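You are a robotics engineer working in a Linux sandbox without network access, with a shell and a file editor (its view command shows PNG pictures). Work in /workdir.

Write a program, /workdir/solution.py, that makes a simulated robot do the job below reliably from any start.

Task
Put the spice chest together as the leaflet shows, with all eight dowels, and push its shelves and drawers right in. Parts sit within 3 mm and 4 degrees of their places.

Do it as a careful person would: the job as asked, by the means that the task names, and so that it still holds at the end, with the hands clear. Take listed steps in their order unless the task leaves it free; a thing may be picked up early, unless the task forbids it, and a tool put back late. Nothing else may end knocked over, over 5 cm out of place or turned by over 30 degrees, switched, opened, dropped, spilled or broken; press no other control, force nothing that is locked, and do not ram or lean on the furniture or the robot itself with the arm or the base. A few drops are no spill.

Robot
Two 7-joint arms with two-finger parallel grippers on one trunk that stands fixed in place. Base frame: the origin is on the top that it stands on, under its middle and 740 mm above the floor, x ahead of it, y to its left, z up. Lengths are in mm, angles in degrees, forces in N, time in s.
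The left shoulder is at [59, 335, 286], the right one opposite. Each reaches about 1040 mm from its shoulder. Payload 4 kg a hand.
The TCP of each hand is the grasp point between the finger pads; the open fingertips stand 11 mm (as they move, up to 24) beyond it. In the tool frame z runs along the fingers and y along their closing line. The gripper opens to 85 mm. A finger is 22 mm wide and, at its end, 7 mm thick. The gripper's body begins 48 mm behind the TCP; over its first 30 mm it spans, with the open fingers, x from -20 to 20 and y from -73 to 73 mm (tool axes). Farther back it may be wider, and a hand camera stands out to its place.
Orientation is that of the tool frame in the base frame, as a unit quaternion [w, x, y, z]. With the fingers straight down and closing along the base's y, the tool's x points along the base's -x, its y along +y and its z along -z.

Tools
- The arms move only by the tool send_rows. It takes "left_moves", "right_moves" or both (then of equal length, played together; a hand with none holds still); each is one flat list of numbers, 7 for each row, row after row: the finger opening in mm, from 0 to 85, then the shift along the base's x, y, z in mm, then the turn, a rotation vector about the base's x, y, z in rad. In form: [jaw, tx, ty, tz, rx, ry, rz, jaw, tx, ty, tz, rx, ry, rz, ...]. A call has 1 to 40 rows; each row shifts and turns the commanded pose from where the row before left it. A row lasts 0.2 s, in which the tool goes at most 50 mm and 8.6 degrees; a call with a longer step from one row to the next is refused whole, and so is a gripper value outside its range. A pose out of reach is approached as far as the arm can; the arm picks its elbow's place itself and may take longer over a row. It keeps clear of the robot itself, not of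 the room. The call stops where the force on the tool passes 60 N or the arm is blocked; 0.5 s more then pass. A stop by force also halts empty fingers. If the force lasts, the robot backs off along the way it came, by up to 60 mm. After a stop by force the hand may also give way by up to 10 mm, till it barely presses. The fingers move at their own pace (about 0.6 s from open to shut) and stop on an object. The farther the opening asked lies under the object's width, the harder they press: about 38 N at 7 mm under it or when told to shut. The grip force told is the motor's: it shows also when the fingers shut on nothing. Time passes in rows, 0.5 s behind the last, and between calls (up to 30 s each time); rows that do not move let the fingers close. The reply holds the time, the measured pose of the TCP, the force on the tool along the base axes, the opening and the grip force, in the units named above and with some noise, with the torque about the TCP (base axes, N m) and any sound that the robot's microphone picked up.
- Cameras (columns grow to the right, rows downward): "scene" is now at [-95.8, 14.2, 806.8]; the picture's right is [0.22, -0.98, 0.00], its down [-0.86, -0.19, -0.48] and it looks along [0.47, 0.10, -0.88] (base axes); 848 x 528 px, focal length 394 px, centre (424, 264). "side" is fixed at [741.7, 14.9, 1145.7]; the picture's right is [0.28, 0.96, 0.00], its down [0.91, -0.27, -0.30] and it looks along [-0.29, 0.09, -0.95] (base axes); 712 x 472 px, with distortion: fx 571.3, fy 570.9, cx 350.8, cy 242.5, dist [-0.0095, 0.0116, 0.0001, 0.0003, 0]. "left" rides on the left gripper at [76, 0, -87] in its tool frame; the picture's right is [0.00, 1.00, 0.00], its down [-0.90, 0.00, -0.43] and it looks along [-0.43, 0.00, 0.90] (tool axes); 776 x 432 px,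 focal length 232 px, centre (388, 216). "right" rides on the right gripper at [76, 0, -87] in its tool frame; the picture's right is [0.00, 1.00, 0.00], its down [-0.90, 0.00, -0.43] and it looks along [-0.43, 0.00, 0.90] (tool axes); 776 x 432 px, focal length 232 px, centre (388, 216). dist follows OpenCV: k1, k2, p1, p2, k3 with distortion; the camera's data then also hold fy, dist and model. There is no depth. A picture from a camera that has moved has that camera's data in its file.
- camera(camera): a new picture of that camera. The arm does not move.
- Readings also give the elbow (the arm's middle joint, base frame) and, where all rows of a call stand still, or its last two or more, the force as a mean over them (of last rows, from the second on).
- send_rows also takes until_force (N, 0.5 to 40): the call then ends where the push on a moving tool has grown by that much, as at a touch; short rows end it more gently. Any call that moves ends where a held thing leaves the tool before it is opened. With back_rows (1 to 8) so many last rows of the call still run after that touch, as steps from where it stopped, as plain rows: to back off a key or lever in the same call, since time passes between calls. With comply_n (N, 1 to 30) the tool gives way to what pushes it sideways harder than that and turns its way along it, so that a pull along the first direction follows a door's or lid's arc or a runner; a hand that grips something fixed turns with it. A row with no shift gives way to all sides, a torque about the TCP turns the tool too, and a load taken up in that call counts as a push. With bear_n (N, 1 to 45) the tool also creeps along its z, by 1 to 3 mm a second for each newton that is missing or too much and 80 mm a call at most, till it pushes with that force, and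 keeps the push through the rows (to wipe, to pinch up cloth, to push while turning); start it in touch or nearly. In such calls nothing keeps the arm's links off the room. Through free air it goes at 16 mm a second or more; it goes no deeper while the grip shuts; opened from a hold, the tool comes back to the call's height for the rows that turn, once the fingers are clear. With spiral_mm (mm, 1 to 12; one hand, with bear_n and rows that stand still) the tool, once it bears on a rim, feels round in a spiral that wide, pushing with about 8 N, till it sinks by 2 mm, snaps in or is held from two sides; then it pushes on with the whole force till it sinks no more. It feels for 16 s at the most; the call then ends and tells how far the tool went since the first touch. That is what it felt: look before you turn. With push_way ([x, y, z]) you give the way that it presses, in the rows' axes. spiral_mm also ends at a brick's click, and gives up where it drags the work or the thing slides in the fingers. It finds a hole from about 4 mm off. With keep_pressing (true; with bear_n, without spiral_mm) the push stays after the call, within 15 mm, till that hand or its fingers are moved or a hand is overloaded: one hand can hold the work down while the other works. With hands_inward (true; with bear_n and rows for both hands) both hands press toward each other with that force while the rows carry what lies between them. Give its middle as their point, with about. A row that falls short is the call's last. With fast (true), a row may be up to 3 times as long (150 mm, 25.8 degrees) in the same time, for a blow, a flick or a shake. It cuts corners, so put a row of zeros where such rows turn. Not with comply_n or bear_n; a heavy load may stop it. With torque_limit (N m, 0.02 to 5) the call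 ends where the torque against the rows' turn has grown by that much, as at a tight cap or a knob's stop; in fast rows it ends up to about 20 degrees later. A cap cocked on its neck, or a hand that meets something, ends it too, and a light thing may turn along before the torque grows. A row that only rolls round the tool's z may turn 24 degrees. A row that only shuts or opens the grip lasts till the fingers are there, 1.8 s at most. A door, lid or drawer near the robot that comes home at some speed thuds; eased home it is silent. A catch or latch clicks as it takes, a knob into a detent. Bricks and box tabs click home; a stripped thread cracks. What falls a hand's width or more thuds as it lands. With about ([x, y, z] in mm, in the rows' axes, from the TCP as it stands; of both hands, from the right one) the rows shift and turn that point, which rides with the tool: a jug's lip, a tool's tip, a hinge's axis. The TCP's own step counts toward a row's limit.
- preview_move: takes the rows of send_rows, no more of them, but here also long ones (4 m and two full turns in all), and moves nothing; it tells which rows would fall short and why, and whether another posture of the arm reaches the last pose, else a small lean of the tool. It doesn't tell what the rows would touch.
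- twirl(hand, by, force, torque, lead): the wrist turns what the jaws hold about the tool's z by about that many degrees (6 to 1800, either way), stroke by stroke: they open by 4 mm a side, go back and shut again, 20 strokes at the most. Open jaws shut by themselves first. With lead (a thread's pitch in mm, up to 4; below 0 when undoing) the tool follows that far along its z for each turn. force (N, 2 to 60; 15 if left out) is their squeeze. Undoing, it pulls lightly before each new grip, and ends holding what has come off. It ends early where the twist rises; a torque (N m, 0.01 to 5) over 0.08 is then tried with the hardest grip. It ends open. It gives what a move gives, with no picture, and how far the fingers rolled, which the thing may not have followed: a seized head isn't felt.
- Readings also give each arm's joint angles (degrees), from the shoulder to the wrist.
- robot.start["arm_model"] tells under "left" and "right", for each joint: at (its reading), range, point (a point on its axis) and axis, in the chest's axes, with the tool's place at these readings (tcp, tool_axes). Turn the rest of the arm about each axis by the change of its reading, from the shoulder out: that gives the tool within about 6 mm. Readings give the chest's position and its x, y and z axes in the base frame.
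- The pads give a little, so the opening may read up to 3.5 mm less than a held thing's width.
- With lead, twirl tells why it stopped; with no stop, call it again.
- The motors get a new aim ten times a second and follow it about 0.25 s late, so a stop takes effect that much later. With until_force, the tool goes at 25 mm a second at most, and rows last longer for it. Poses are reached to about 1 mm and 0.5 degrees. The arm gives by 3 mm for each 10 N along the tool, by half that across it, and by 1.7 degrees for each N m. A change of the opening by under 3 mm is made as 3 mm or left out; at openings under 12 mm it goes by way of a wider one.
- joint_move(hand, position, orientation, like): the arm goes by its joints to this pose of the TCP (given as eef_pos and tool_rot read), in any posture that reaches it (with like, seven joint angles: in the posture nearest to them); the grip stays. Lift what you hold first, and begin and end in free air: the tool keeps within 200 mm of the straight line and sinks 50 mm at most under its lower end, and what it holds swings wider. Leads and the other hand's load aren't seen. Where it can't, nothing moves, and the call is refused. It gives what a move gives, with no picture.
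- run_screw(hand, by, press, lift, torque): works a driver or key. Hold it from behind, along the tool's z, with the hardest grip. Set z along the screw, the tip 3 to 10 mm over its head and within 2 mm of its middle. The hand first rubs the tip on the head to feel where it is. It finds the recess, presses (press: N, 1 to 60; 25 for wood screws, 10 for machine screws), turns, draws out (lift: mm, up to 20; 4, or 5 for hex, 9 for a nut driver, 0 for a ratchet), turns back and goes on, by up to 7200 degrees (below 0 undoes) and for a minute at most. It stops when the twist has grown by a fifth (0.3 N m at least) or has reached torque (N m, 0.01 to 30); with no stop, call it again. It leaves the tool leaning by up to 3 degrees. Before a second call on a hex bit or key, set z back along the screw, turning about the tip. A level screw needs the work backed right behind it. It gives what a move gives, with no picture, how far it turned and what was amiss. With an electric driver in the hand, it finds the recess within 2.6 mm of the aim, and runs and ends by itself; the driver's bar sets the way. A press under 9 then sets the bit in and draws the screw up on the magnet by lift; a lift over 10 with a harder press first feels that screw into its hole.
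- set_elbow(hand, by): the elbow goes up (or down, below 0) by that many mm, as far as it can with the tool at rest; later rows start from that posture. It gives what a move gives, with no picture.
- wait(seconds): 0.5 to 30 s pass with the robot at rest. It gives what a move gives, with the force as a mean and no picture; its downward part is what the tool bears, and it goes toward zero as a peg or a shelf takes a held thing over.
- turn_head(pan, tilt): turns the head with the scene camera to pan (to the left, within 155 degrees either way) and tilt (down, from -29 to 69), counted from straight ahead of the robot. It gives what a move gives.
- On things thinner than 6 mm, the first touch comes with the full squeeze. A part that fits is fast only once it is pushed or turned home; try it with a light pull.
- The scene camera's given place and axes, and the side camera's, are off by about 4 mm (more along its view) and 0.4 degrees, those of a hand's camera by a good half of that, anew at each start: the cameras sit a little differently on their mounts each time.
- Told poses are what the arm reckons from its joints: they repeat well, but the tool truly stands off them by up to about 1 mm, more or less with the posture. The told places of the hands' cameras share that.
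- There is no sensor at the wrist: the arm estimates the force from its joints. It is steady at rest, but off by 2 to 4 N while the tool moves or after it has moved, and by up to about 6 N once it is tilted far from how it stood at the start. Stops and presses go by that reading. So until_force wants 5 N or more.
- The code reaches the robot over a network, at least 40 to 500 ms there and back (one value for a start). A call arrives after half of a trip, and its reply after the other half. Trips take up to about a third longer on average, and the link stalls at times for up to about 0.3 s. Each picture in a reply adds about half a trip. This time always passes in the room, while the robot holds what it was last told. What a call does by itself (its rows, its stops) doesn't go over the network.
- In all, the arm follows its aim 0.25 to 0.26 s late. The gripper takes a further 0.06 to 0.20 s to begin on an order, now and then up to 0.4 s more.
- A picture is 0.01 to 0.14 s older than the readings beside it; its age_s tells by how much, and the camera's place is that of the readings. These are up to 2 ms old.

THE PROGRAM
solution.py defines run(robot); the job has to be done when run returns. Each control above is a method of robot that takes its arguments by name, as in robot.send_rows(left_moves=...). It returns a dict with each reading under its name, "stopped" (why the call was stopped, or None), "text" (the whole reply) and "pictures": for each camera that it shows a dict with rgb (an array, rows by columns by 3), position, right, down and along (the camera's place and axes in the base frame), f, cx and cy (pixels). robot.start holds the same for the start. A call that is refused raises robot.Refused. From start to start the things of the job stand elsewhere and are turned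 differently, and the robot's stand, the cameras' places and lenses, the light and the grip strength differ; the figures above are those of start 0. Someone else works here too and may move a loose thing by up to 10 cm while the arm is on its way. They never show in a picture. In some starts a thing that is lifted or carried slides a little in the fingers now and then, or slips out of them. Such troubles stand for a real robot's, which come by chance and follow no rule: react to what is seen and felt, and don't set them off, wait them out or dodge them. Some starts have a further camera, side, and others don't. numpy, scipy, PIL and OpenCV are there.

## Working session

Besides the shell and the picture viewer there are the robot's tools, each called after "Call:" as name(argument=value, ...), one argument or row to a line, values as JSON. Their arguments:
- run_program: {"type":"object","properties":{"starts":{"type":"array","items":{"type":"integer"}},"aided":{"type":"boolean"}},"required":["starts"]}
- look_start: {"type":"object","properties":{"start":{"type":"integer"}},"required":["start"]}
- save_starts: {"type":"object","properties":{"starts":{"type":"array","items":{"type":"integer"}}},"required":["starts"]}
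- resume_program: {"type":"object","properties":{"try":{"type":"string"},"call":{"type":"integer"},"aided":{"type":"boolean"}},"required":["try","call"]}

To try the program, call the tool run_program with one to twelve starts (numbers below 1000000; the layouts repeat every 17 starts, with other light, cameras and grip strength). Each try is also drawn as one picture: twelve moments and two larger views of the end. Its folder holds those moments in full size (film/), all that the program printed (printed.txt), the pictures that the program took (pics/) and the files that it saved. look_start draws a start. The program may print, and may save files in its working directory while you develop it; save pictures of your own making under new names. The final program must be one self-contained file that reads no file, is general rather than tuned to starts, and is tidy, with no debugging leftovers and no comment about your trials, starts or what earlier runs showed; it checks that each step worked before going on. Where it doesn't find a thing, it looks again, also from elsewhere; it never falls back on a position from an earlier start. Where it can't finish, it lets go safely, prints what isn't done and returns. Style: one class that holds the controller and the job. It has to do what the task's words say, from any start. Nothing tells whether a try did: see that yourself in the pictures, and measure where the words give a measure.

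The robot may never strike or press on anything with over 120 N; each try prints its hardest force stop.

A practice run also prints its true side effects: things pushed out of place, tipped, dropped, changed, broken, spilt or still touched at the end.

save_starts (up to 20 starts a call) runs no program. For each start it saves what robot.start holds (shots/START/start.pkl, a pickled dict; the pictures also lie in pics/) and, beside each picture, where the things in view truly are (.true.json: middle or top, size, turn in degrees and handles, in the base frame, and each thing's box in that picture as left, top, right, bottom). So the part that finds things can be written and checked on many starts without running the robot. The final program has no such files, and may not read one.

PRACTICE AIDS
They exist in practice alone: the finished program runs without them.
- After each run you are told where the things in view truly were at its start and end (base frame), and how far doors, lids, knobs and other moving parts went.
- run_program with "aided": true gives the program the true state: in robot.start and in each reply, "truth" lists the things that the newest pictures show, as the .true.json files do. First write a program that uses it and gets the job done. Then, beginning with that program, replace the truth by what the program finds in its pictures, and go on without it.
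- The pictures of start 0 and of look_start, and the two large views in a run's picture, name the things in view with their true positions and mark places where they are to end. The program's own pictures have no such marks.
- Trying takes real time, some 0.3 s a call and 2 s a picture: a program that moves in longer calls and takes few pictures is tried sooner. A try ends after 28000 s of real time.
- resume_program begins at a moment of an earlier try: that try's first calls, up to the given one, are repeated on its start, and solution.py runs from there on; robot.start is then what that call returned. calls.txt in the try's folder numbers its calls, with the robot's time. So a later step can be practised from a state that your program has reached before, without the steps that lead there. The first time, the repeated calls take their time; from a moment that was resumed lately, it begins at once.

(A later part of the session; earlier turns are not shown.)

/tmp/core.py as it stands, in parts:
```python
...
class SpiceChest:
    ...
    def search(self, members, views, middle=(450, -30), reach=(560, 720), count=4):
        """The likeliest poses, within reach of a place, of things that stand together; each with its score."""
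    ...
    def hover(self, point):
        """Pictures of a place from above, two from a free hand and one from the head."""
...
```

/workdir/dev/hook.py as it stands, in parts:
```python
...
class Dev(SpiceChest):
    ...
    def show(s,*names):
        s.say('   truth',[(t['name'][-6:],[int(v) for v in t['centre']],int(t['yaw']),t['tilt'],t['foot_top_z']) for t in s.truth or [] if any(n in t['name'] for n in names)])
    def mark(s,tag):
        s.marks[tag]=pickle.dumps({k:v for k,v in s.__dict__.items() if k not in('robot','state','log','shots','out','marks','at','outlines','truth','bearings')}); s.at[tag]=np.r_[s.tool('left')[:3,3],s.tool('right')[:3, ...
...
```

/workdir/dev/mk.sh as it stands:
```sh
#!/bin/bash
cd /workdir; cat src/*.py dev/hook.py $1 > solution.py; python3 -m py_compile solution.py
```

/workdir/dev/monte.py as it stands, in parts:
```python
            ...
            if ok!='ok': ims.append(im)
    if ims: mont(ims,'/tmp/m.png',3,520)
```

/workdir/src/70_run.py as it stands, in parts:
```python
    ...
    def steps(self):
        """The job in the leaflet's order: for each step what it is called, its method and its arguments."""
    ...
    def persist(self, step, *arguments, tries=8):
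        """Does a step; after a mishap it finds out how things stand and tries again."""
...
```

Call:
run_program(
  starts=[105,106,107,108,109,110,111,112,113,114],
)

```text
start 105: the program ran to its end; ended at 1112 s after 828 calls; force stops 0; side effects: none; picture: runs/052_start105/film.png
truly, at the start (base frame, mm): chest plinth middle [421.0, 104.0, 13.0], turned -38.0 degrees; chest side middle [241.0, -47.0, 82.0], turned 44.0 degrees; chest side middle [293.0, 3.0, 82.0], turned -136.0 degrees; chest back middle [60.0, -145.0, 82.0], turned 73.0 degrees; chest shelf middle [174.0, -179.0, 62.0], turned 73.0 degrees; chest shelf middle [119.0, -163.0, 62.0], turned 73.0 degrees; fluted dowel middle [306.0, -240.0, 26.0], turned 40.0 degrees; fluted dowel middle [333.0, -217.0, 26.0], turned 40.0 degrees; fluted dowel middle [361.0, -194.0, 26.0], turned 40.0 degrees; fluted dowel middle [388.0, -171.0, 26.0], turned 40.0 degrees; fluted dowel middle [277.0, -207.0, 26.0], turned 40.0 degrees; fluted dowel middle [305.0, -184.0, 26.0], turned 40.0 degrees; fluted dowel middle [333.0, -160.0, 26.0], turned 40.0 degrees; fluted dowel middle [360.0, -137.0, 26.0], turned 40.0 degrees; chest top middle [660.0, 399.0, 27.0], turned 33.0 degrees; spice drawer middle [896.0, 361.0, 21.0], turned 98.0 degrees
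truly, at the end (base frame, mm): chest plinth middle [480.0, 16.0, 13.0], turned -9.0 degrees; chest side middle [411.0, 28.0, 100.0], turned -9.0 degrees; chest side middle [550.0, 6.0, 100.0], turned 171.0 degrees; chest back middle [488.0, 68.0, 100.0], turned 171.0 degrees; chest shelf middle [479.0, 12.0, 74.0], turned -9.0 degrees; chest shelf middle [480.0, 12.0, 126.0], turned -9.0 degrees; fluted dowel middle [544.0, -29.0, 28.0], turned 81.0 degrees; fluted dowel middle [406.0, -8.0, 28.0], turned 96.0 degrees; fluted dowel middle [415.0, 53.0, 28.0], turned 66.0 degrees; fluted dowel middle [554.0, 32.0, 28.0], turned 81.0 degrees; fluted dowel middle [416.0, 54.0, 169.0], turned 51.0 degrees; fluted dowel middle [406.0, -7.0, 169.0], turned 81.0 degrees; fluted dowel middle [544.0, -29.0, 169.0], turned 37.0 degrees; fluted dowel middle [554.0, 32.0, 169.0], turned 81.0 degrees; chest top middle [481.0, 16.0, 201.0], turned -9.0 degrees; spice drawer middle [478.0, 2.0, 47.0], turned -8.0 degrees
Trying again after 972 s: the drawer red is not where it was.
The spice chest is put together.

start 106: the program ran to its end; ended at 1498 s after 867 calls; force stops 0; side effects: none; picture: runs/052_start106/film.png
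truly, at the start (base frame, mm): chest plinth middle [454.0, 77.0, 13.0], turned 117.0 degrees; chest side middle [231.0, -35.0, 82.0], turned 41.0 degrees; chest side middle [286.0, 12.0, 82.0], turned -139.0 degrees; chest back middle [140.0, -142.0, 82.0], turned 43.0 degrees; chest shelf middle [222.0, -230.0, 62.0], turned 43.0 degrees; chest shelf middle [182.0, -187.0, 62.0], turned 43.0 degrees; fluted dowel middle [357.0, -185.0, 26.0], turned 54.0 degrees; fluted dowel middle [378.0, -156.0, 26.0], turned 54.0 degrees; fluted dowel middle [399.0, -127.0, 26.0], turned 54.0 degrees; fluted dowel middle [420.0, -98.0, 26.0], turned 54.0 degrees; fluted dowel middle [322.0, -160.0, 26.0], turned 54.0 degrees; fluted dowel middle [343.0, -130.0, 26.0], turned 54.0 degrees; fluted dowel middle [364.0, -101.0, 26.0], turned 54.0 degrees; fluted dowel middle [385.0, -72.0, 26.0], turned 54.0 degrees; chest top middle [666.0, 382.0, 27.0], turned 49.0 degrees; spice drawer middle [816.0, 272.0, 21.0], turned 34.0 degrees
truly, at the end (base frame, mm): chest plinth middle [454.0, 55.0, 13.0], turned 14.0 degrees; chest side middle [386.0, 40.0, 100.0], turned 13.0 degrees; chest side middle [522.0, 72.0, 100.0], turned -166.0 degrees; chest back middle [441.0, 106.0, 100.0], turned 13.0 degrees; chest shelf middle [456.0, 51.0, 74.0], turned -167.0 degrees; chest shelf middle [455.0, 51.0, 126.0], turned -167.0 degrees; fluted dowel middle [394.0, 5.0, 28.0], turned -1.0 degrees; fluted dowel middle [380.0, 65.0, 28.0], turned -47.0 degrees; fluted dowel middle [531.0, 37.0, 28.0], turned -43.0 degrees; fluted dowel middle [516.0, 98.0, 28.0], turned 0.0 degrees; fluted dowel middle [394.0, 5.0, 169.0], turned 58.0 degrees; fluted dowel middle [380.0, 65.0, 169.0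], turned 58.0 degrees; fluted dowel middle [531.0, 37.0, 169.0], turned 103.0 degrees; fluted dowel middle [516.0, 98.0, 169.0], turned 89.0 degrees; chest top middle [454.0, 55.0, 201.0], turned 13.0 degrees; spice drawer middle [457.0, 42.0, 47.0], turned 14.0 degrees
Trying again after 109 s: the left camera does not show the plinth as it should.
Trying again after 491 s: the left hand was stopped: out of reach.
Trying again after 680 s: the shelf 0 has slipped out of the fingers.
The spice chest is put together.

start 107: the program ran to its end; ended at 1259 s after 765 calls; force stops 0; side effects: none; picture: runs/052_start107/film.png
truly, at the start (base frame, mm): chest plinth middle [422.0, 114.0, 13.0], turned 44.0 degrees; chest side middle [290.0, -55.0, 82.0], turned 53.0 degrees; chest side middle [333.0, 3.0, 82.0], turned -127.0 degrees; chest back middle [73.0, -108.0, 82.0], turned 34.0 degrees; chest shelf middle [140.0, -208.0, 62.0], turned 34.0 degrees; chest shelf middle [108.0, -159.0, 62.0], turned 34.0 degrees; fluted dowel middle [408.0, -235.0, 26.0], turned 52.0 degrees; fluted dowel middle [431.0, -206.0, 26.0], turned 52.0 degrees; fluted dowel middle [453.0, -178.0, 26.0], turned 52.0 degrees; fluted dowel middle [476.0, -150.0, 26.0], turned 52.0 degrees; fluted dowel middle [374.0, -207.0, 26.0], turned 52.0 degrees; fluted dowel middle [396.0, -179.0, 26.0], turned 52.0 degrees; fluted dowel middle [419.0, -151.0, 26.0], turned 52.0 degrees; fluted dowel middle [441.0, -123.0, 26.0], turned 52.0 degrees; chest top middle [656.0, 372.0, 27.0], turned 46.0 degrees; spice drawer middle [808.0, 267.0, 21.0], turned -14.0 degrees
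truly, at the end (base frame, mm): chest plinth middle [341.0, 165.0, 13.0], turned 59.0 degrees; chest side middle [304.0, 105.0, 100.0], turned 59.0 degrees; chest side middle [376.0, 225.0, 100.0], turned -121.0 degrees; chest back middle [296.0, 192.0, 100.0], turned 59.0 degrees; chest shelf middle [345.0, 162.0, 74.0], turned -121.0 degrees; chest shelf middle [345.0, 163.0, 126.0], turned -121.0 degrees; fluted dowel middle [335.0, 87.0, 28.0], turned -166.0 degrees; fluted dowel middle [282.0, 119.0, 28.0], turned 104.0 degrees; fluted dowel middle [407.0, 206.0, 28.0], turned 48.0 degrees; fluted dowel middle [354.0, 238.0, 28.0], turned 137.0 degrees; fluted dowel middle [335.0, 86.0, 170.0], turned 104.0 degrees; fluted dowel middle [282.0, 119.0, 169.0], turned 44.0 degrees; fluted dowel middle [407.0, 207.0, 169.0], turned 59.0 degrees; fluted dowel middle [354.0, 238.0, 169.0], turned 87.0 degrees; chest top middle [341.0, 165.0, 201.0], turned 59.0 degrees; spice drawer middle [353.0, 157.0, 47.0], turned 58.0 degrees
The spice chest is put together.

start 108: the program ran to its end; ended at 1130 s after 781 calls; force stops 0; side effects: none; picture: runs/052_start108/film.png
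truly, at the start (base frame, mm): chest plinth middle [492.0, -24.0, 13.0], turned -52.0 degrees; chest side middle [267.0, 13.0, 82.0], turned 69.0 degrees; chest side middle [293.0, 80.0, 82.0], turned -111.0 degrees; chest back middle [106.0, -79.0, 82.0], turned 58.0 degrees; chest shelf middle [208.0, -142.0, 62.0], turned 58.0 degrees; chest shelf middle [159.0, -111.0, 62.0], turned 58.0 degrees; fluted dowel middle [380.0, -225.0, 26.0], turned 76.0 degrees; fluted dowel middle [388.0, -190.0, 26.0], turned 76.0 degrees; fluted dowel middle [397.0, -155.0, 26.0], turned 76.0 degrees; fluted dowel middle [405.0, -120.0, 26.0], turned 76.0 degrees; fluted dowel middle [337.0, -215.0, 26.0], turned 76.0 degrees; fluted dowel middle [345.0, -180.0, 26.0], turned 76.0 degrees; fluted dowel middle [354.0, -145.0, 26.0], turned 76.0 degrees; fluted dowel middle [363.0, -110.0, 26.0], turned 76.0 degrees; chest top middle [666.0, 389.0, 27.0], turned 37.0 degrees; spice drawer middle [831.0, 297.0, 21.0], turned 86.0 degrees
truly, at the end (base frame, mm): chest plinth middle [474.0, 18.0, 13.0], turned -9.0 degrees; chest side middle [405.0, 31.0, 100.0], turned -10.0 degrees; chest side middle [543.0, 8.0, 100.0], turned 171.0 degrees; chest back middle [483.0, 70.0, 100.0], turned 171.0 degrees; chest shelf middle [473.0, 14.0, 74.0], turned -9.0 degrees; chest shelf middle [473.0, 14.0, 126.0], turned -9.0 degrees; fluted dowel middle [399.0, -5.0, 28.0], turned 111.0 degrees; fluted dowel middle [537.0, -27.0, 28.0], turned 125.0 degrees; fluted dowel middle [547.0, 34.0, 169.0], turned 81.0 degrees; chest top middle [474.0, 19.0, 201.0], turned -9.0 degrees; spice drawer middle [472.0, 5.0, 47.0], turned -9.0 degrees; spice drawer middle [472.0, 5.0, 99.0],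 turned -9.0 degrees; spice drawer middle [472.0, 5.0, 151.0], turned -9.0 degrees; spice chest leaflet middle [475.0, 478.0, 133.0], turned 43.0 degrees; dowel block middle [371.0, -167.0, 10.0], turned 76.0 degrees
Trying again after 858 s: the drawer yellow is not where it was.
The spice chest is put together.

start 109: the program ran to its end; ended at 1537 s after 863 calls; force stops 0; side effects: none; picture: runs/052_start109/film.png
truly, at the start (base frame, mm): chest plinth middle [496.0, -261.0, 13.0], turned -19.0 degrees; chest side middle [297.0, -328.0, 82.0], turned 114.0 degrees; chest side middle [268.0, -262.0, 82.0], turned -66.0 degrees; chest back middle [248.0, -579.0, 82.0], turned 97.0 degrees; chest shelf middle [367.0, -565.0, 62.0], turned 97.0 degrees; chest shelf middle [309.0, -572.0, 62.0], turned 97.0 degrees; fluted dowel middle [510.0, -528.0, 26.0], turned 71.0 degrees; fluted dowel middle [521.0, -494.0, 26.0], turned 71.0 degrees; fluted dowel middle [533.0, -460.0, 26.0], turned 71.0 degrees; fluted dowel middle [545.0, -426.0, 26.0], turned 71.0 degrees; fluted dowel middle [468.0, -514.0, 26.0], turned 71.0 degrees; fluted dowel middle [480.0, -480.0, 26.0], turned 71.0 degrees; fluted dowel middle [492.0, -446.0, 26.0], turned 71.0 degrees; fluted dowel middle [503.0, -412.0, 26.0], turned 71.0 degrees; chest top middle [413.0, 208.0, 27.0], turned 86.0 degrees; spice drawer middle [595.0, 219.0, 21.0], turned 70.0 degrees
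truly, at the end (base frame, mm): chest plinth middle [546.0, -132.0, 13.0], turned -4.0 degrees; chest side middle [476.0, -126.0, 100.0], turned -4.0 degrees; chest side middle [616.0, -136.0, 100.0], turned 176.0 degrees; chest back middle [550.0, -79.0, 100.0], turned 176.0 degrees; chest shelf middle [546.0, -136.0, 74.0], turned 176.0 degrees; chest shelf middle [545.0, -136.0, 126.0], turned -4.0 degrees; chest top middle [546.0, -131.0, 201.0], turned -4.0 degrees; spice drawer middle [545.0, -145.0, 47.0], turned -5.0 degrees; spice drawer middle [545.0, -145.0, 99.0], turned -4.0 degrees; spice drawer middle [545.0, -146.0, 151.0], turned -3.0 degrees; side rack middle [282.0, -295.0, 15.0], turned 114.0 degrees; dowel block middle [506.0, -470.0, 10.0], turned 71.0 degrees; panel rack middle [309.0, -572.0, 14.0], turned 97.0 degrees
The spice chest is put together.

start 110: the program ran to its end; ended at 1257 s after 783 calls; force stops 0; side effects: none; picture: runs/052_start110/film.png
truly, at the start (base frame, mm): chest plinth middle [536.0, 2.0, 13.0], turned -106.0 degrees; chest side middle [247.0, -12.0, 82.0], turned 79.0 degrees; chest side middle [261.0, 59.0, 82.0], turned -101.0 degrees; chest back middle [96.0, -153.0, 82.0], turned 50.0 degrees; chest shelf middle [188.0, -230.0, 62.0], turned 50.0 degrees; chest shelf middle [143.0, -192.0, 62.0], turned 50.0 degrees; fluted dowel middle [329.0, -202.0, 26.0], turned 26.0 degrees; fluted dowel middle [362.0, -186.0, 26.0], turned 26.0 degrees; fluted dowel middle [394.0, -170.0, 26.0], turned 26.0 degrees; fluted dowel middle [427.0, -155.0, 26.0], turned 26.0 degrees; fluted dowel middle [310.0, -162.0, 26.0], turned 26.0 degrees; fluted dowel middle [343.0, -146.0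, 26.0], turned 26.0 degrees; fluted dowel middle [375.0, -131.0, 26.0], turned 26.0 degrees; fluted dowel middle [408.0, -115.0, 26.0], turned 26.0 degrees; chest top middle [712.0, 429.0, 27.0], turned 54.0 degrees; spice drawer middle [856.0, 298.0, 21.0], turned -126.0 degrees
truly, at the end (base frame, mm): chest plinth middle [446.0, 83.0, 13.0], turned 22.0 degrees; chest side middle [381.0, 59.0, 100.0], turned 21.0 degrees; chest side middle [511.0, 110.0, 100.0], turned -158.0 degrees; chest back middle [427.0, 132.0, 100.0], turned 22.0 degrees; chest shelf middle [448.0, 79.0, 74.0], turned -158.0 degrees; chest shelf middle [448.0, 79.0, 126.0], turned -158.0 degrees; fluted dowel middle [502.0, 134.0, 28.0], turned 169.0 degrees; fluted dowel middle [524.0, 77.0, 28.0], turned 168.0 degrees; fluted dowel middle [371.0, 83.0, 27.0], turned 157.0 degrees; fluted dowel middle [394.0, 25.0, 28.0], turned 157.0 degrees; fluted dowel middle [502.0, 134.0, 170.0], turned 37.0 degrees; fluted dowel middle [525.0, 77.0, 169.0], turned 37.0 degrees; fluted dowel middle [371.0, 83.0, 169.0], turned 51.0 degrees; fluted dowel middle [394.0, 25.0, 169.0], turned 67.0 degrees; chest top middle [447.0, 84.0, 201.0], turned 22.0 degrees; spice drawer middle [452.0, 70.0, 47.0], turned 23.0 degrees
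The spice chest is put together.

start 111: the program ran to its end; ended at 1096 s after 776 calls; force stops 0; side effects: none; picture: runs/052_start111/film.png
truly, at the start (base frame, mm): chest plinth middle [410.0, 107.0, 13.0], turned 34.0 degrees; chest side middle [257.0, -67.0, 82.0], turned 54.0 degrees; chest side middle [299.0, -8.0, 82.0], turned -126.0 degrees; chest back middle [66.0, -64.0, 82.0], turned 37.0 degrees; chest shelf middle [138.0, -160.0, 62.0], turned 37.0 degrees; chest shelf middle [103.0, -113.0, 62.0], turned 37.0 degrees; fluted dowel middle [348.0, -225.0, 26.0], turned 29.0 degrees; fluted dowel middle [379.0, -207.0, 26.0], turned 29.0 degrees; fluted dowel middle [410.0, -189.0, 26.0], turned 29.0 degrees; fluted dowel middle [442.0, -172.0, 26.0], turned 29.0 degrees; fluted dowel middle [326.0, -186.0, 26.0], turned 29.0 degrees; fluted dowel middle [358.0, -169.0, 26.0], turned 29.0 degrees; fluted dowel middle [389.0, -151.0, 26.0], turned 29.0 degrees; fluted dowel middle [420.0, -134.0, 26.0], turned 29.0 degrees; chest top middle [675.0, 368.0, 27.0], turned 37.0 degrees; spice drawer middle [776.0, 218.0, 21.0], turned -31.0 degrees
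truly, at the end (base frame, mm): chest plinth middle [290.0, 167.0, 13.0], turned 57.0 degrees; chest side middle [250.0, 109.0, 100.0], turned 57.0 degrees; chest side middle [327.0, 227.0, 100.0], turned -123.0 degrees; chest back middle [245.0, 196.0, 100.0], turned 57.0 degrees; chest shelf middle [293.0, 165.0, 74.0], turned -123.0 degrees; chest shelf middle [293.0, 165.0, 126.0], turned -123.0 degrees; fluted dowel middle [357.0, 207.0, 28.0], turned 57.0 degrees; fluted dowel middle [229.0, 124.0, 28.0], turned 57.0 degrees; fluted dowel middle [305.0, 241.0, 28.0], turned 45.0 degrees; fluted dowel middle [357.0, 207.0, 170.0], turned 103.0 degrees; fluted dowel middle [305.0, 241.0, 169.0], turned 102.0 degrees; fluted dowel middle [280.0, 89.0, 170.0], turned 72.0 degrees; chest top middle [289.0, 167.0, 201.0], turned 57.0 degrees; spice drawer middle [301.0, 159.0, 47.0], turned 56.0 degrees; spice drawer middle [301.0, 160.0, 99.0], turned 56.0 degrees; spice drawer middle [301.0, 160.0, 151.0], turned 57.0 degrees
The spice chest is put together.

start 112: the program ran to its end; ended at 1606 s after 805 calls; force stops 0; side effects: none; picture: runs/052_start112/film.png
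truly, at the start (base frame, mm): chest plinth middle [435.0, 93.0, 13.0], turned 40.0 degrees; chest side middle [229.0, -8.0, 82.0], turned 50.0 degrees; chest side middle [275.0, 47.0, 82.0], turned -130.0 degrees; chest back middle [116.0, -203.0, 82.0], turned 70.0 degrees; chest shelf middle [229.0, -243.0, 62.0], turned 70.0 degrees; chest shelf middle [175.0, -224.0, 62.0], turned 70.0 degrees; fluted dowel middle [355.0, -195.0, 26.0], turned 34.0 degrees; fluted dowel middle [385.0, -175.0, 26.0], turned 34.0 degrees; fluted dowel middle [415.0, -155.0, 26.0], turned 34.0 degrees; fluted dowel middle [444.0, -134.0, 26.0], turned 34.0 degrees; fluted dowel middle [330.0, -159.0, 26.0], turned 34.0 degrees; fluted dowel middle [360.0, -139.0, 26.0], turned 34.0 degrees; fluted dowel middle [390.0, -118.0, 26.0], turned 34.0 degrees; fluted dowel middle [420.0, -98.0, 26.0], turned 34.0 degrees; chest top middle [701.0, 416.0, 27.0], turned 49.0 degrees; spice drawer middle [835.0, 285.0, 21.0], turned 18.0 degrees
truly, at the end (base frame, mm): chest plinth middle [286.0, 213.0, 13.0], turned 55.0 degrees; chest side middle [246.0, 156.0, 100.0], turned 55.0 degrees; chest side middle [325.0, 271.0, 100.0], turned -125.0 degrees; chest back middle [243.0, 243.0, 100.0], turned 55.0 degrees; chest shelf middle [290.0, 210.0, 74.0], turned -124.0 degrees; chest shelf middle [290.0, 210.0, 126.0], turned -125.0 degrees; fluted dowel middle [442.0, -140.0, 30.0], turned 38.0 degrees; fluted dowel middle [275.0, 136.0, 169.0], turned 10.0 degrees; fluted dowel middle [224.0, 171.0, 169.0], turned 7.0 degrees; fluted dowel middle [354.0, 251.0, 169.0], turned 40.0 degrees; chest top middle [701.0, 416.0, 27.0], turned 49.0 degrees; spice drawer middle [835.0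, 285.0, 21.0], turned 18.0 degrees; spice drawer middle [571.0, 258.0, 21.0], turned 42.0 degrees; spice drawer middle [561.0, -17.0, 21.0], turned 111.0 degrees; spice chest leaflet middle [484.0, 502.0, 133.0], turned 46.0 degrees
Trying again after 276 s: the dowel 6 has slipped out of the fingers.
Trying again after 358 s: the dowel 6 is not where it was.
Trying again after 385 s: the dowel 6 is not where it was.
Trying again after 415 s: the dowel 6 is not where it was.
Trying again after 438 s: the dowel 6 is not where it was.
Trying again after 1099 s: no dowel is left that a hand can get at.
Trying again after 1186 s: no dowel is left that a hand can get at.
Trying again after 1236 s: no dowel is left that a hand can get at.
Trying again after 1293 s: no dowel is left that a hand can get at.
Trying again after 1341 s: the dowel 6 cannot be found where a hand could take it.
Trying again after 1418 s: the dowel 6 cannot be found where a hand could take it.
Trying again after 1528 s: the dowel 6 is not where it was.
Stopped: the dowel 6 cannot be found where a hand could take it. Not done: dowel 2 of the side right, the top, the first drawer, the second drawer, the third drawer, checking the shelves and the drawers.

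start 113: the program ran to its end; ended at 1112 s after 802 calls; force stops 0; side effects: none; picture: runs/052_start113/film.png
truly, at the start (base frame, mm): chest plinth middle [494.0, -247.0, 13.0], turned 71.0 degrees; chest side middle [290.0, -370.0, 82.0], turned 109.0 degrees; chest side middle [267.0, -302.0, 82.0], turned -71.0 degrees; chest back middle [297.0, -545.0, 82.0], turned 102.0 degrees; chest shelf middle [414.0, -521.0, 62.0], turned 102.0 degrees; chest shelf middle [358.0, -533.0, 62.0], turned 102.0 degrees; fluted dowel middle [573.0, -512.0, 26.0], turned 93.0 degrees; fluted dowel middle [571.0, -476.0, 26.0], turned 93.0 degrees; fluted dowel middle [569.0, -440.0, 26.0], turned 93.0 degrees; fluted dowel middle [567.0, -404.0, 26.0], turned 93.0 degrees; fluted dowel middle [529.0, -514.0, 26.0], turned 93.0 degrees; fluted dowel middle [527.0, -478.0, 26.0], turned 93.0 degrees; fluted dowel middle [525.0, -442.0, 26.0], turned 93.0 degrees; fluted dowel middle [523.0, -406.0, 26.0], turned 93.0 degrees; chest top middle [427.0, 157.0, 27.0], turned 98.0 degrees; spice drawer middle [591.0, 110.0, 21.0], turned 96.0 degrees
truly, at the end (base frame, mm): chest plinth middle [493.0, -251.0, 13.0], turned -8.0 degrees; chest side middle [424.0, -240.0, 100.0], turned -8.0 degrees; chest side middle [563.0, -260.0, 100.0], turned 173.0 degrees; chest back middle [501.0, -199.0, 100.0], turned 172.0 degrees; chest shelf middle [493.0, -256.0, 74.0], turned 172.0 degrees; chest shelf middle [492.0, -255.0, 126.0], turned -8.0 degrees; chest top middle [494.0, -251.0, 201.0], turned -8.0 degrees; spice drawer middle [492.0, -265.0, 47.0], turned -7.0 degrees; spice drawer middle [492.0, -265.0, 99.0], turned -7.0 degrees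; spice drawer middle [492.0, -265.0, 151.0], turned -7.0 degrees; panel rack middle [358.0, -533.0, 14.0], turned 102.0 degrees; side rack middle [278.0, -336.0, 15.0], turned 109.0 degrees; dowel block middle [547.0, -459.0, 10.0], turned 93.0 degrees
The spice chest is put together.

start 114: the program ran to its end; ended at 1133 s after 746 calls; force stops 0; side effects: none; picture: runs/052_start114/film.png
truly, at the start (base frame, mm): chest plinth middle [409.0, 112.0, 13.0], turned 38.0 degrees; chest side middle [265.0, -58.0, 82.0], turned 33.0 degrees; chest side middle [325.0, -18.0, 82.0], turned -147.0 degrees; chest back middle [79.0, -107.0, 82.0], turned 38.0 degrees; chest shelf middle [153.0, -202.0, 62.0], turned 38.0 degrees; chest shelf middle [117.0, -156.0, 62.0], turned 38.0 degrees; fluted dowel middle [372.0, -192.0, 26.0], turned 37.0 degrees; fluted dowel middle [400.0, -170.0, 26.0], turned 37.0 degrees; fluted dowel middle [429.0, -149.0, 26.0], turned 37.0 degrees; fluted dowel middle [457.0, -127.0, 26.0], turned 37.0 degrees; fluted dowel middle [345.0, -157.0, 26.0], turned 37.0 degrees; fluted dowel middle [374.0, -136.0, 26.0], turned 37.0 degrees; fluted dowel middle [402.0, -114.0, 26.0], turned 37.0 degrees; fluted dowel middle [431.0, -92.0, 26.0], turned 37.0 degrees; chest top middle [755.0, 425.0, 27.0], turned -116.0 degrees; spice drawer middle [826.0, 254.0, 21.0], turned -136.0 degrees
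truly, at the end (base frame, mm): chest plinth middle [237.0, 194.0, 13.0], turned 66.0 degrees; chest side middle [208.0, 131.0, 100.0], turned 66.0 degrees; chest side middle [264.0, 259.0, 100.0], turned -113.0 degrees; chest back middle [189.0, 215.0, 100.0], turned -114.0 degrees; chest shelf middle [241.0, 192.0, 74.0], turned -114.0 degrees; chest shelf middle [241.0, 193.0, 126.0], turned -114.0 degrees; fluted dowel middle [184.0, 141.0, 28.0], turned 51.0 degrees; fluted dowel middle [297.0, 244.0, 28.0], turned 78.0 degrees; fluted dowel middle [241.0, 269.0, 28.0], turned 57.0 degrees; fluted dowel middle [241.0, 116.0, 28.0], turned 156.0 degrees; fluted dowel middle [241.0, 116.0, 169.0], turned 81.0 degrees; fluted dowel middle [184.0, 141.0, 169.0], turned 51.0 degrees; fluted dowel middle [297.0, 245.0, 170.0], turned 22.0 degrees; fluted dowel middle [240.0, 269.0, 169.0], turned 112.0 degrees; chest top middle [237.0, 194.0, 201.0], turned 66.0 degrees; spice drawer middle [249.0, 189.0, 47.0], turned 66.0 degrees
The spice chest is put together.
```

```bash
cd /workdir && ls runs/052_start105/pics | tail -4 && cat > dev/ends.py <<'E'
"""ends.py BATCH : the last hand picture of each try (the front inspection)"""
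import sys,glob,cv2,numpy as np
ims=[]
for r in sorted(glob.glob(f'/workdir/runs/{sys.argv[1]}_*')):
    f=cv2.imread(r+'/film.png')[600:1000,:640]
    cv2.putText(f,r.split('_')[-1],(5,25),0,0.8,(0,0,255),2); ims.append(f)
while len(ims)%3: ims.append(0*ims[0])
cv2.imwrite('/tmp/m.png',np.vstack([np.hstack(ims[i:i+3]) for i in range(0,len(ims),3)]))
E
python3 dev/ends.py 052; ls runs/052_start105/pics | wc -l; ls runs/052_start112/pics | wc -l
```

```text
856_right.json
856_right.png
857_scene.json
857_scene.png
460
496
```

View /tmp/m.png

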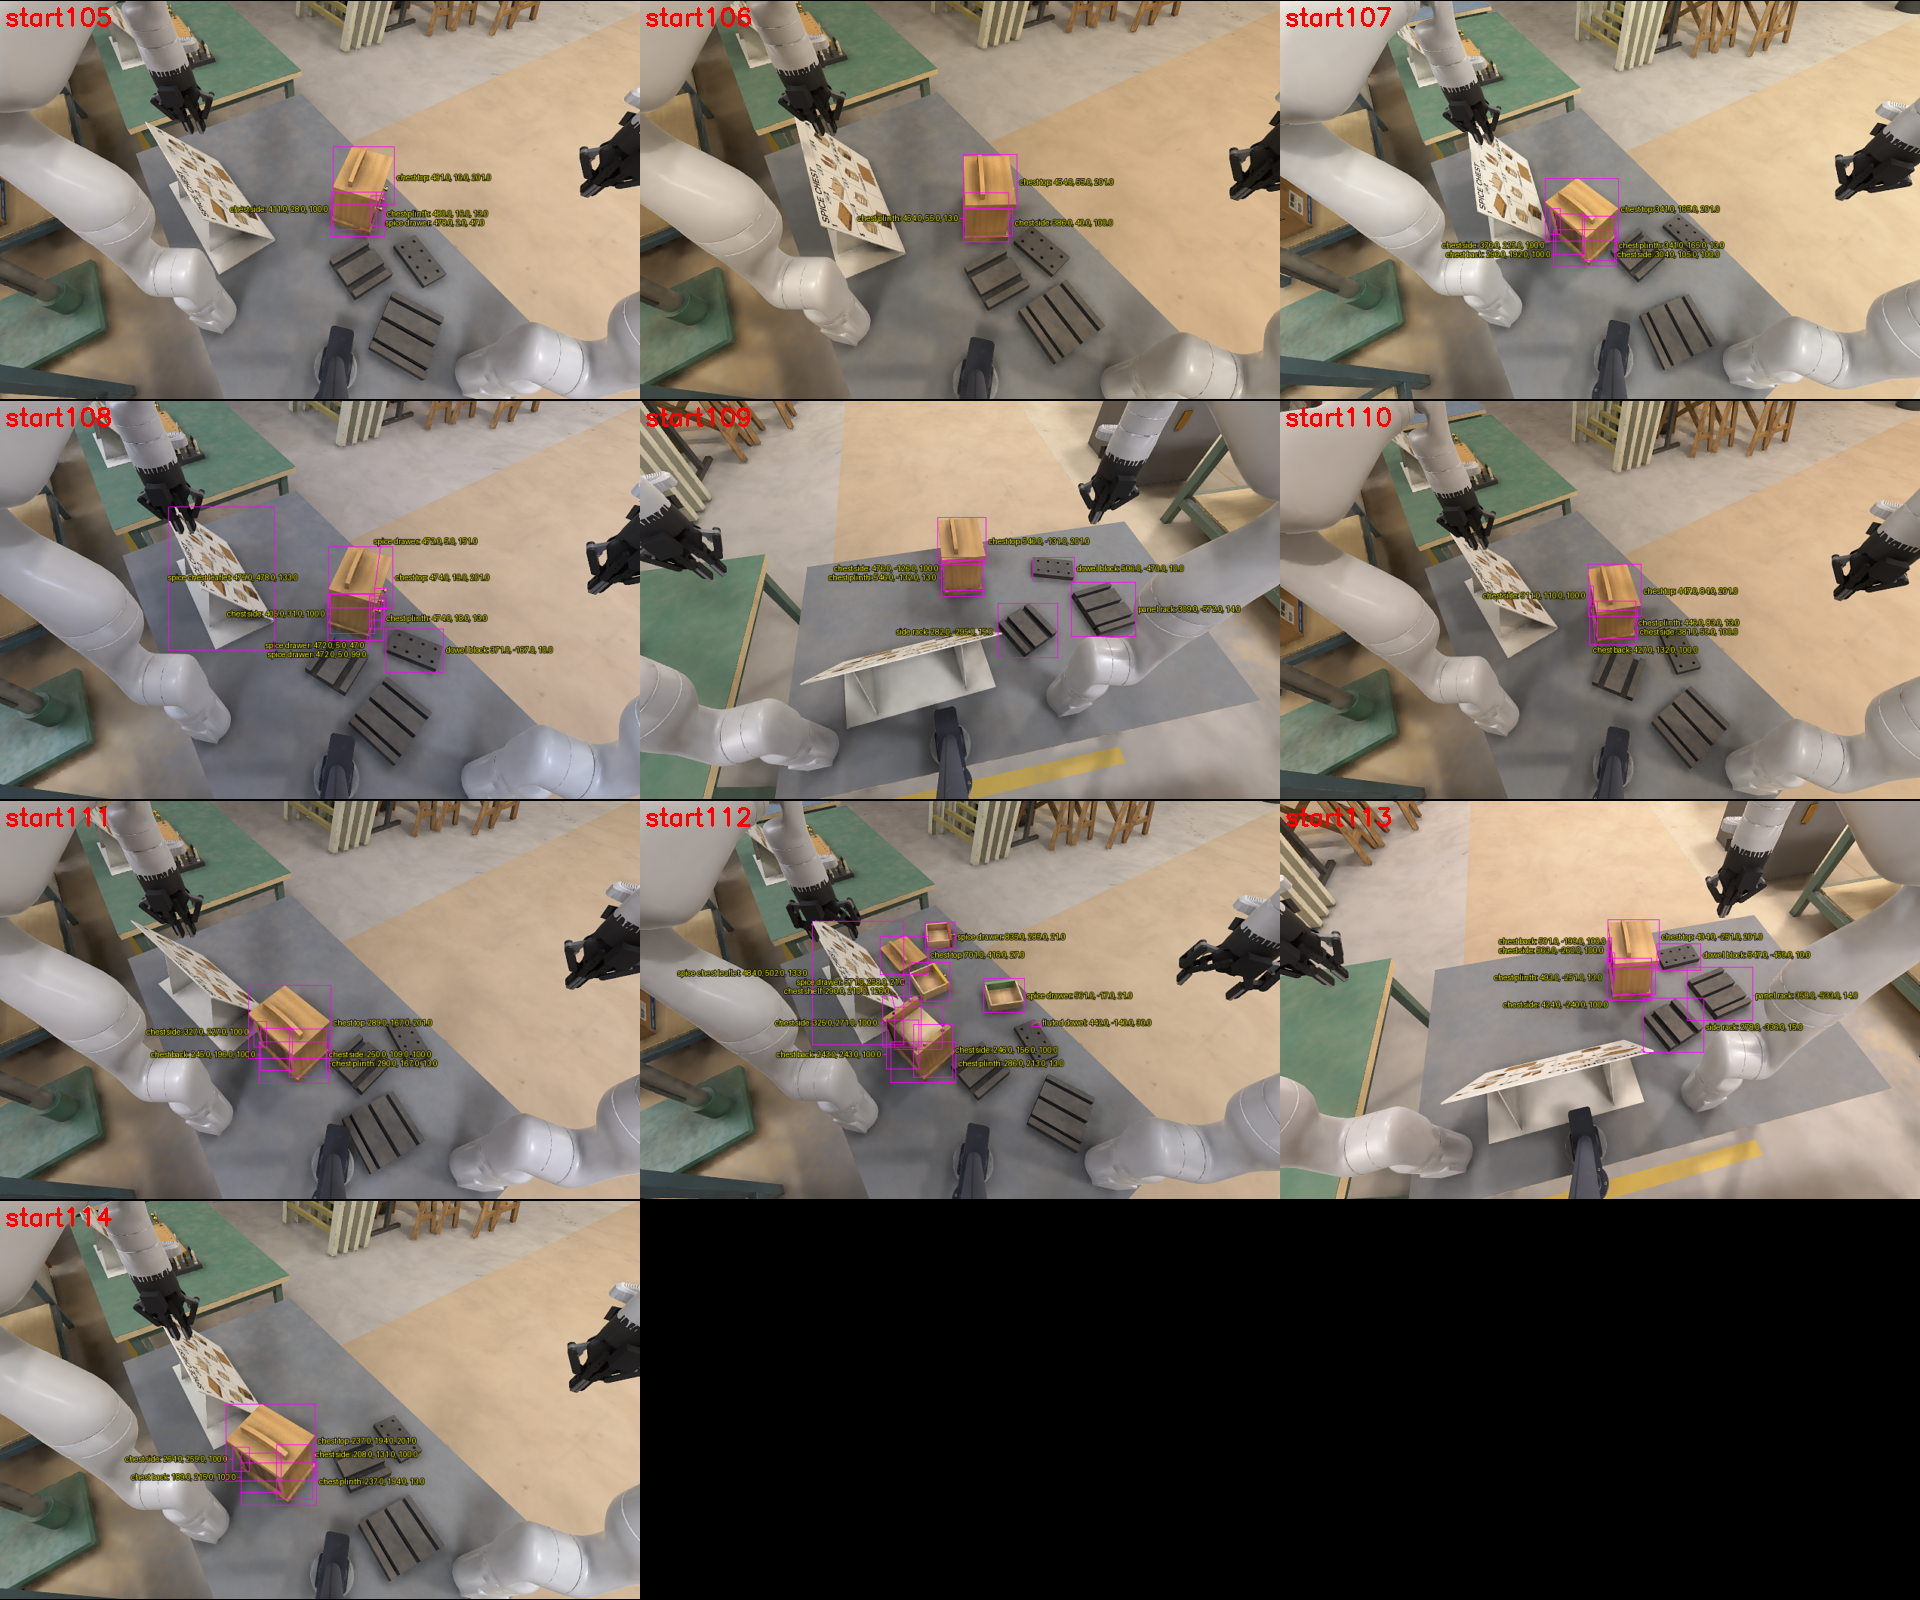

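```bash
cd /workdir && cat > dev/fronts.py <<'E'
"""fronts.py BATCH : the last hand picture of each try (the front inspection)"""
import sys,glob,cv2,numpy as np,re
ims=[]
for r in sorted(glob.glob(f'/workdir/runs/{sys.argv[1]}_*')):
    fs=sorted((f for f in glob.glob(r+'/pics/*.png') if re.search('left|right',f)),key=lambda f:int(f.split('/')[-1].split('_')[0]))
    f=cv2.imread(fs[-1])[:340,178:598].copy()
    cv2.putText(f,r.split('_')[-1],(5,25),0,0.8,(0,0,255),2); ims.append(f)
while len(ims)%4: ims.append(0*ims[0])
cv2.imwrite('/tmp/m.png',np.vstack([np.hstack(ims[i:i+4]) for i in range(0,len(ims),4)]))
E
python3 dev/fronts.py 052; ls runs/052_start112/pics/*.png | sed 's/.*\///' | sed -n '60,100p' | tr '\n' ' '; awk '$2>265 && $2<360' runs/052_start112/calls.txt | head -12
```

```text
231_left.png 232_scene.png 233_scene.png 236_left.png 240_right.png 243_right.png 244_scene.png 245_scene.png 249_left.png 253_right.png 257_left.png 258_scene.png 259_scene.png 262_left.png 266_right.png 269_right.png 270_scene.png 271_scene.png 274_right.png 277_right.png 281_left.png 283_left.png 290_left.png 291_scene.png 315_scene.png 318_left.png 319_scene.png 333_left.png 334_scene.png 335_scene.png 339_right.png 341_right.png 350_left.png 351_right.png 352_scene.png 353_left.png 357_right.png 358_scene.png 359_left.png 373_right.png 374_scene.png 166 267.6 s joint_move
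167 267.7 s camera
168 270.3 s send_rows
169 270.4 s camera
170 272.9 s send_rows
171 273.8 s send_rows
172 274.8 s send_rows
173 276.1 s send_rows
174 276.2 s camera
175 276.5 s camera
176 278.1 s joint_move
177 279.5 s send_rows
```

View /tmp/m.png

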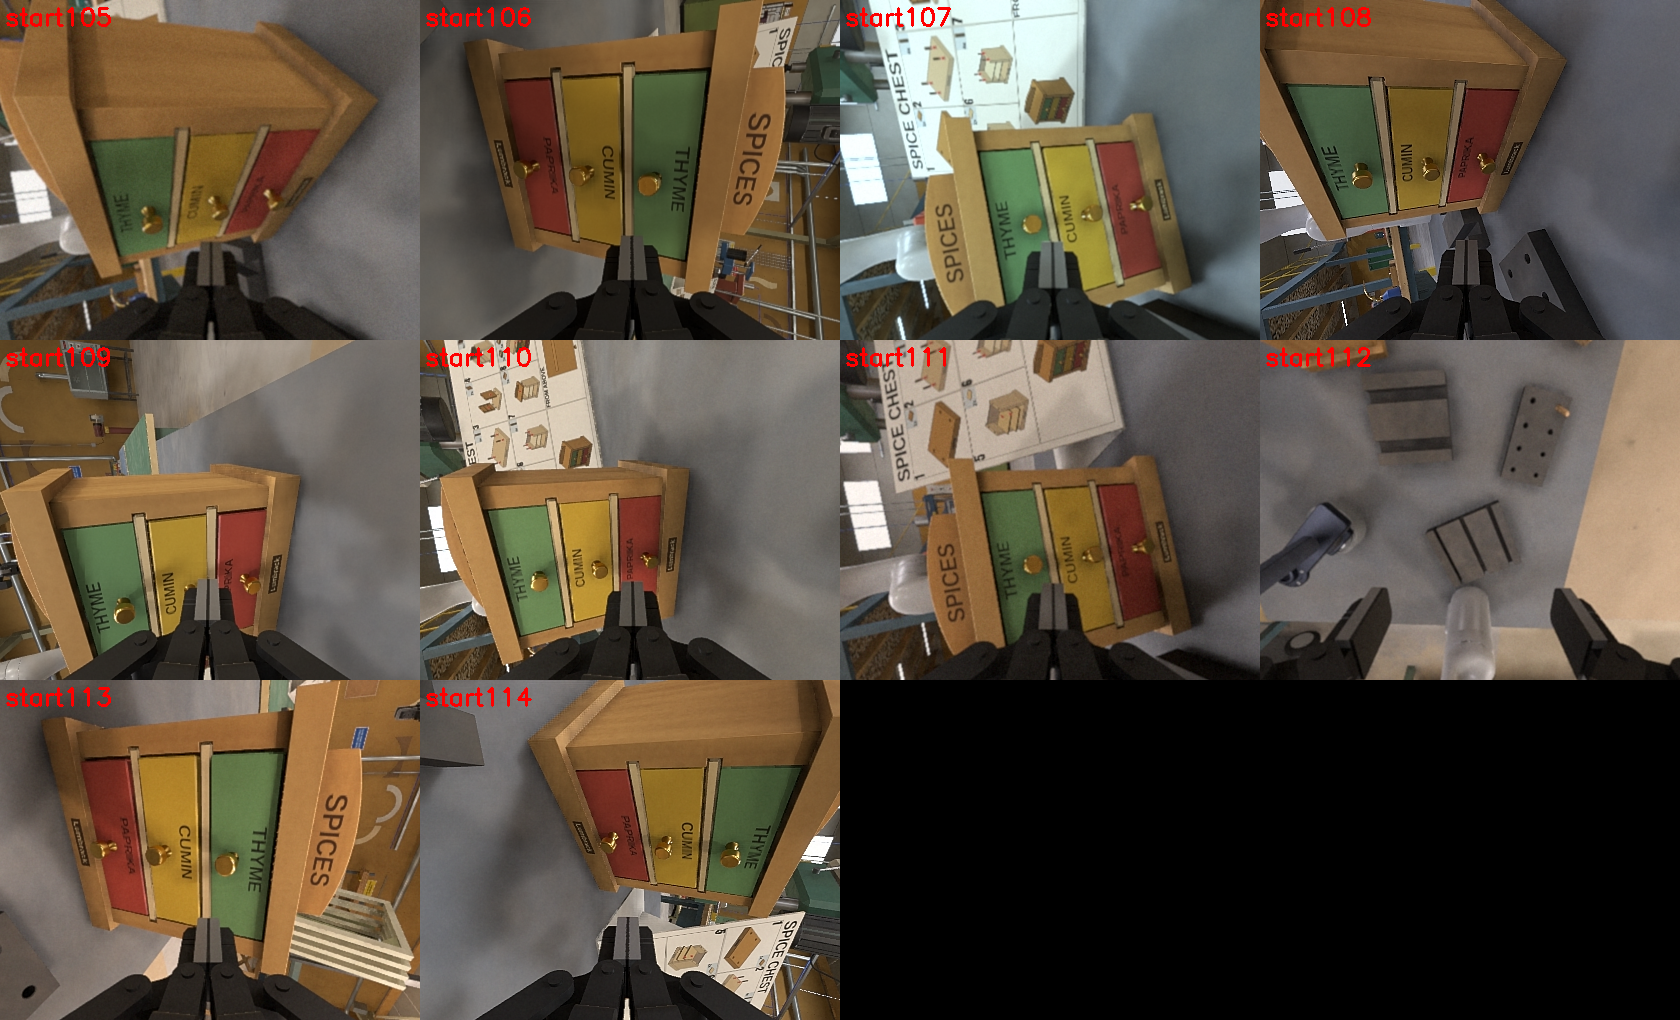

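```bash
cd /workdir && mkdir -p keep && cp solution.py keep/final_v1.py && cp -r src keep/src_v1 && grep -n "def guesses" -B1 -A26 src/20_see.py && grep -n "def outline" -A42 src/20_see.py | grep -n -i -A6 "dowel" | head -30; grep -n "def tone" -A6 src/20_see.py; sed -n 173,200p runs/052_start112/calls.txt | tr '\n' ';'
```

```text
167-
168:    def guesses(self, members, pose, views, steps, count=3):
169-        """Of the poses that these steps lead to, a few whose edges lie near edges in the pictures."""
170-        local = self.model(members)
171-        poses = np.tile(np.eye(4), (len(steps), 1, 1))
172-        poses[:, :3, :3], poses[:, :3, 3] = Rotation.from_rotvec(steps[:, 3:], degrees=True).as_matrix(), steps[:, :3]
173-        score, found = np.zeros(len(steps)), []
174-        for view, seen in self.trace(members, local, pose, views, 2):
175-            points = self.spread(pose @ poses, local[seen['index'], :3])
176-            scale = view['f'] / np.linalg.norm(points[0] - self.eye(view)[:3, 3], axis=1, keepdims=True)
177-            pixels, aside = self.project(view, points), seen['across'] * np.maximum(1.5 * scale, 1)
178-            first, second = (self.sample(view['rgb'], pixels + way * aside) for way in (1, -1))
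179-            contrast = np.linalg.norm(first - second, axis=2) / ((first + second).mean(2) / 2 + 40)
180-            score += np.clip(contrast / 0.3, 0, 1).sum(1)
181-        score *= 1 - 0.003 * np.linalg.norm(steps, axis=1)
182-        for _ in range(count):
183-            found.append(pose @ poses[score.argmax()])
184-            score[np.abs(steps - steps[score.argmax()]).max(1) < 4] = -1
185-        return found
186-
187-    def match(self, members, pose, views, leeway, steps, enough=SURE):
188-        """Like fit; where that bears out too little, it also starts from the poses that the steps lead to."""
189-        best = first = self.fit(members, pose, views, leeway)
190-        if 0 < first[2] and first[1] < enough:
191-            for guess in self.guesses(members, pose, views, steps):
192-                other = self.fit(members, guess, views, leeway, (4, 3, 2))
193-                if other[1] > max(best[1], first[1] + 0.08) and other[2] > 0.6 * first[2]:
194-                    best = other
11:19-        if kind == 'dowel':
12-20-            ring(np.array([0, 0, 34.4]), 3.8, 16, 1, True)
13-21-            samples += [[x, y, 35 - z, a, b, c, 0, 0, -1, *rest] for x, y, z, a, b, c, _, _, _, *rest in samples]
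14-22-            for angle, z in lattice(np.arange(0, 360, 20), (5, 10, 14, 18, 22, 26, 30)):
15-23-                faces = [turn('z', angle + half)[:3, 0] for half in (-10, 10)]
16-24-                samples.append([*carry(turn('z', angle), (4, 0, z)), 0, 0, 1, *faces[0], *faces[1], 1, True])
17-25-            return np.array(samples, float)
103:    def tone(self, view, points):
104-        """The brightness and the two hues that a picture shows at these points, against the table's."""
105-        return np.median(self.sample(view['tones'], self.project(view, points)), 0) - view['grey']
106-
107-    def in_sight(self, view, points, solids):
108-        """Which points lie in the picture, with neither the robot nor a box before them."""
109-        seen = self.sample(view['clear'], self.project(view, points), cv2.INTER_NEAREST) > 0
173 276.1 s send_rows;174 276.2 s camera;175 276.5 s camera;176 278.1 s joint_move;177 279.5 s send_rows;178 279.6 s camera;179 283.5 s joint_move;180 286.1 s joint_move;181 287.5 s send_rows;182 287.7 s camera;183 296.4 s joint_move;184 299.5 s joint_move;185 299.6 s camera;186 302.0 s joint_move;187 302.1 s camera;188 304.6 s joint_move;189 304.7 s camera;190 307.1 s joint_move;191 307.2 s camera;192 309.3 s joint_move;193 310.5 s joint_move;194 310.6 s camera;195 312.9 s joint_move;196 313.0 s camera;197 315.5 s joint_move;198 315.6 s camera;199 318.1 s joint_move;200 318.2 s camera;
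```

```bash
cd /workdir && cat > /tmp/body_slip.py <<'E'
def body(s):
    for k,(name,*step) in enumerate(s.steps()[:7]):
        s.done=k
        try: s.persist(*step,tries=1)
        except Unfinished as e:
            print(e); s.hover(s.where['dowel 6'][:3,3]); s.show('dowel'); return
        s.done=k+1; s.mark(name)
E
dev/mk.sh /tmp/body_slip.py
```

```text
(no output)
```

Call:
run_program(
  starts=[112],
  aided=true,
)

```text
start 112: the program ran to its end; ended at 300 s after 200 calls; force stops 0; side effects: none; picture: runs/053_start112/film.png
truly, at the start (base frame, mm): chest plinth middle [435.0, 93.0, 13.0], turned 40.0 degrees; chest side middle [229.0, -8.0, 82.0], turned 50.0 degrees; chest side middle [275.0, 47.0, 82.0], turned -130.0 degrees; chest back middle [116.0, -203.0, 82.0], turned 70.0 degrees; chest shelf middle [229.0, -243.0, 62.0], turned 70.0 degrees; chest shelf middle [175.0, -224.0, 62.0], turned 70.0 degrees; fluted dowel middle [355.0, -195.0, 26.0], turned 34.0 degrees; fluted dowel middle [385.0, -175.0, 26.0], turned 34.0 degrees; fluted dowel middle [415.0, -155.0, 26.0], turned 34.0 degrees; fluted dowel middle [444.0, -134.0, 26.0], turned 34.0 degrees; fluted dowel middle [330.0, -159.0, 26.0], turned 34.0 degrees; fluted dowel middle [360.0, -139.0, 26.0], turned 34.0 degrees; fluted dowel middle [390.0, -118.0, 26.0], turned 34.0 degrees; fluted dowel middle [420.0, -98.0, 26.0], turned 34.0 degrees; chest top middle [701.0, 416.0, 27.0], turned 49.0 degrees; spice drawer middle [835.0, 285.0, 21.0], turned 18.0 degrees
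truly, at the end (base frame, mm): chest plinth middle [435.0, 93.0, 13.0], turned 40.0 degrees; chest side middle [229.0, -8.0, 82.0], turned 50.0 degrees; chest side middle [275.0, 47.0, 82.0], turned -130.0 degrees; chest back middle [116.0, -203.0, 82.0], turned 70.0 degrees; chest shelf middle [229.0, -243.0, 62.0], turned 70.0 degrees; chest shelf middle [175.0, -224.0, 62.0], turned 70.0 degrees; fluted dowel middle [404.0, 21.0, 28.0], turned 25.0 degrees; fluted dowel middle [365.0, 69.0, 28.0], turned 55.0 degrees; fluted dowel middle [511.0, 112.0, 28.0], turned 40.0 degrees; fluted dowel middle [472.0, 159.0, 28.0], turned 83.0 degrees; fluted dowel middle [330.0, -159.0, 26.0], turned 34.0 degrees; fluted dowel middle [359.0, -138.0, 26.0], turned 34.0 degrees; fluted dowel middle [389.0, -118.0, 26.0], turned 34.0 degrees; fluted dowel middle [419.0, -98.0, 26.0], turned 34.0 degrees; chest top middle [701.0, 416.0, 27.0], turned 49.0 degrees; spice drawer middle [835.0, 285.0, 21.0], turned 18.0 degrees
```

```bash
cd /workdir && cp keep/final_v1.py solution.py; tail -8 runs/053_start112/log.txt | cut -c1-700
```

```text
176@279    HELD off dowel 6 [-0.9  0.8  0.3] yaw 43 tilt 0
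177@279    sight plinth left 0.86 150 [ 0.2  -0.48  0.03  0.02]
177@279    register scene 0.92 176 [ 0.42 -0.14 -0.24  0.01  0.   -0.01]
184@286       6.0/5 7.0/10 8.3/15 10.1/19 10.2/4 side [0.1 0.3] [ 0. -0.]
184@286    depth 7.1001676319255225
199@299       5.9/2 6.2/9 6.3/14 8.6/17 12.2/18 14.6/21 14.7/27 14.8/32 14.8/39 14.8/43 14.3/5 side [0.  0.3] [-1.  0.]
199@299    stands out -0.9219363672696037
200@300 MARK dowel 4 of the plinth
```

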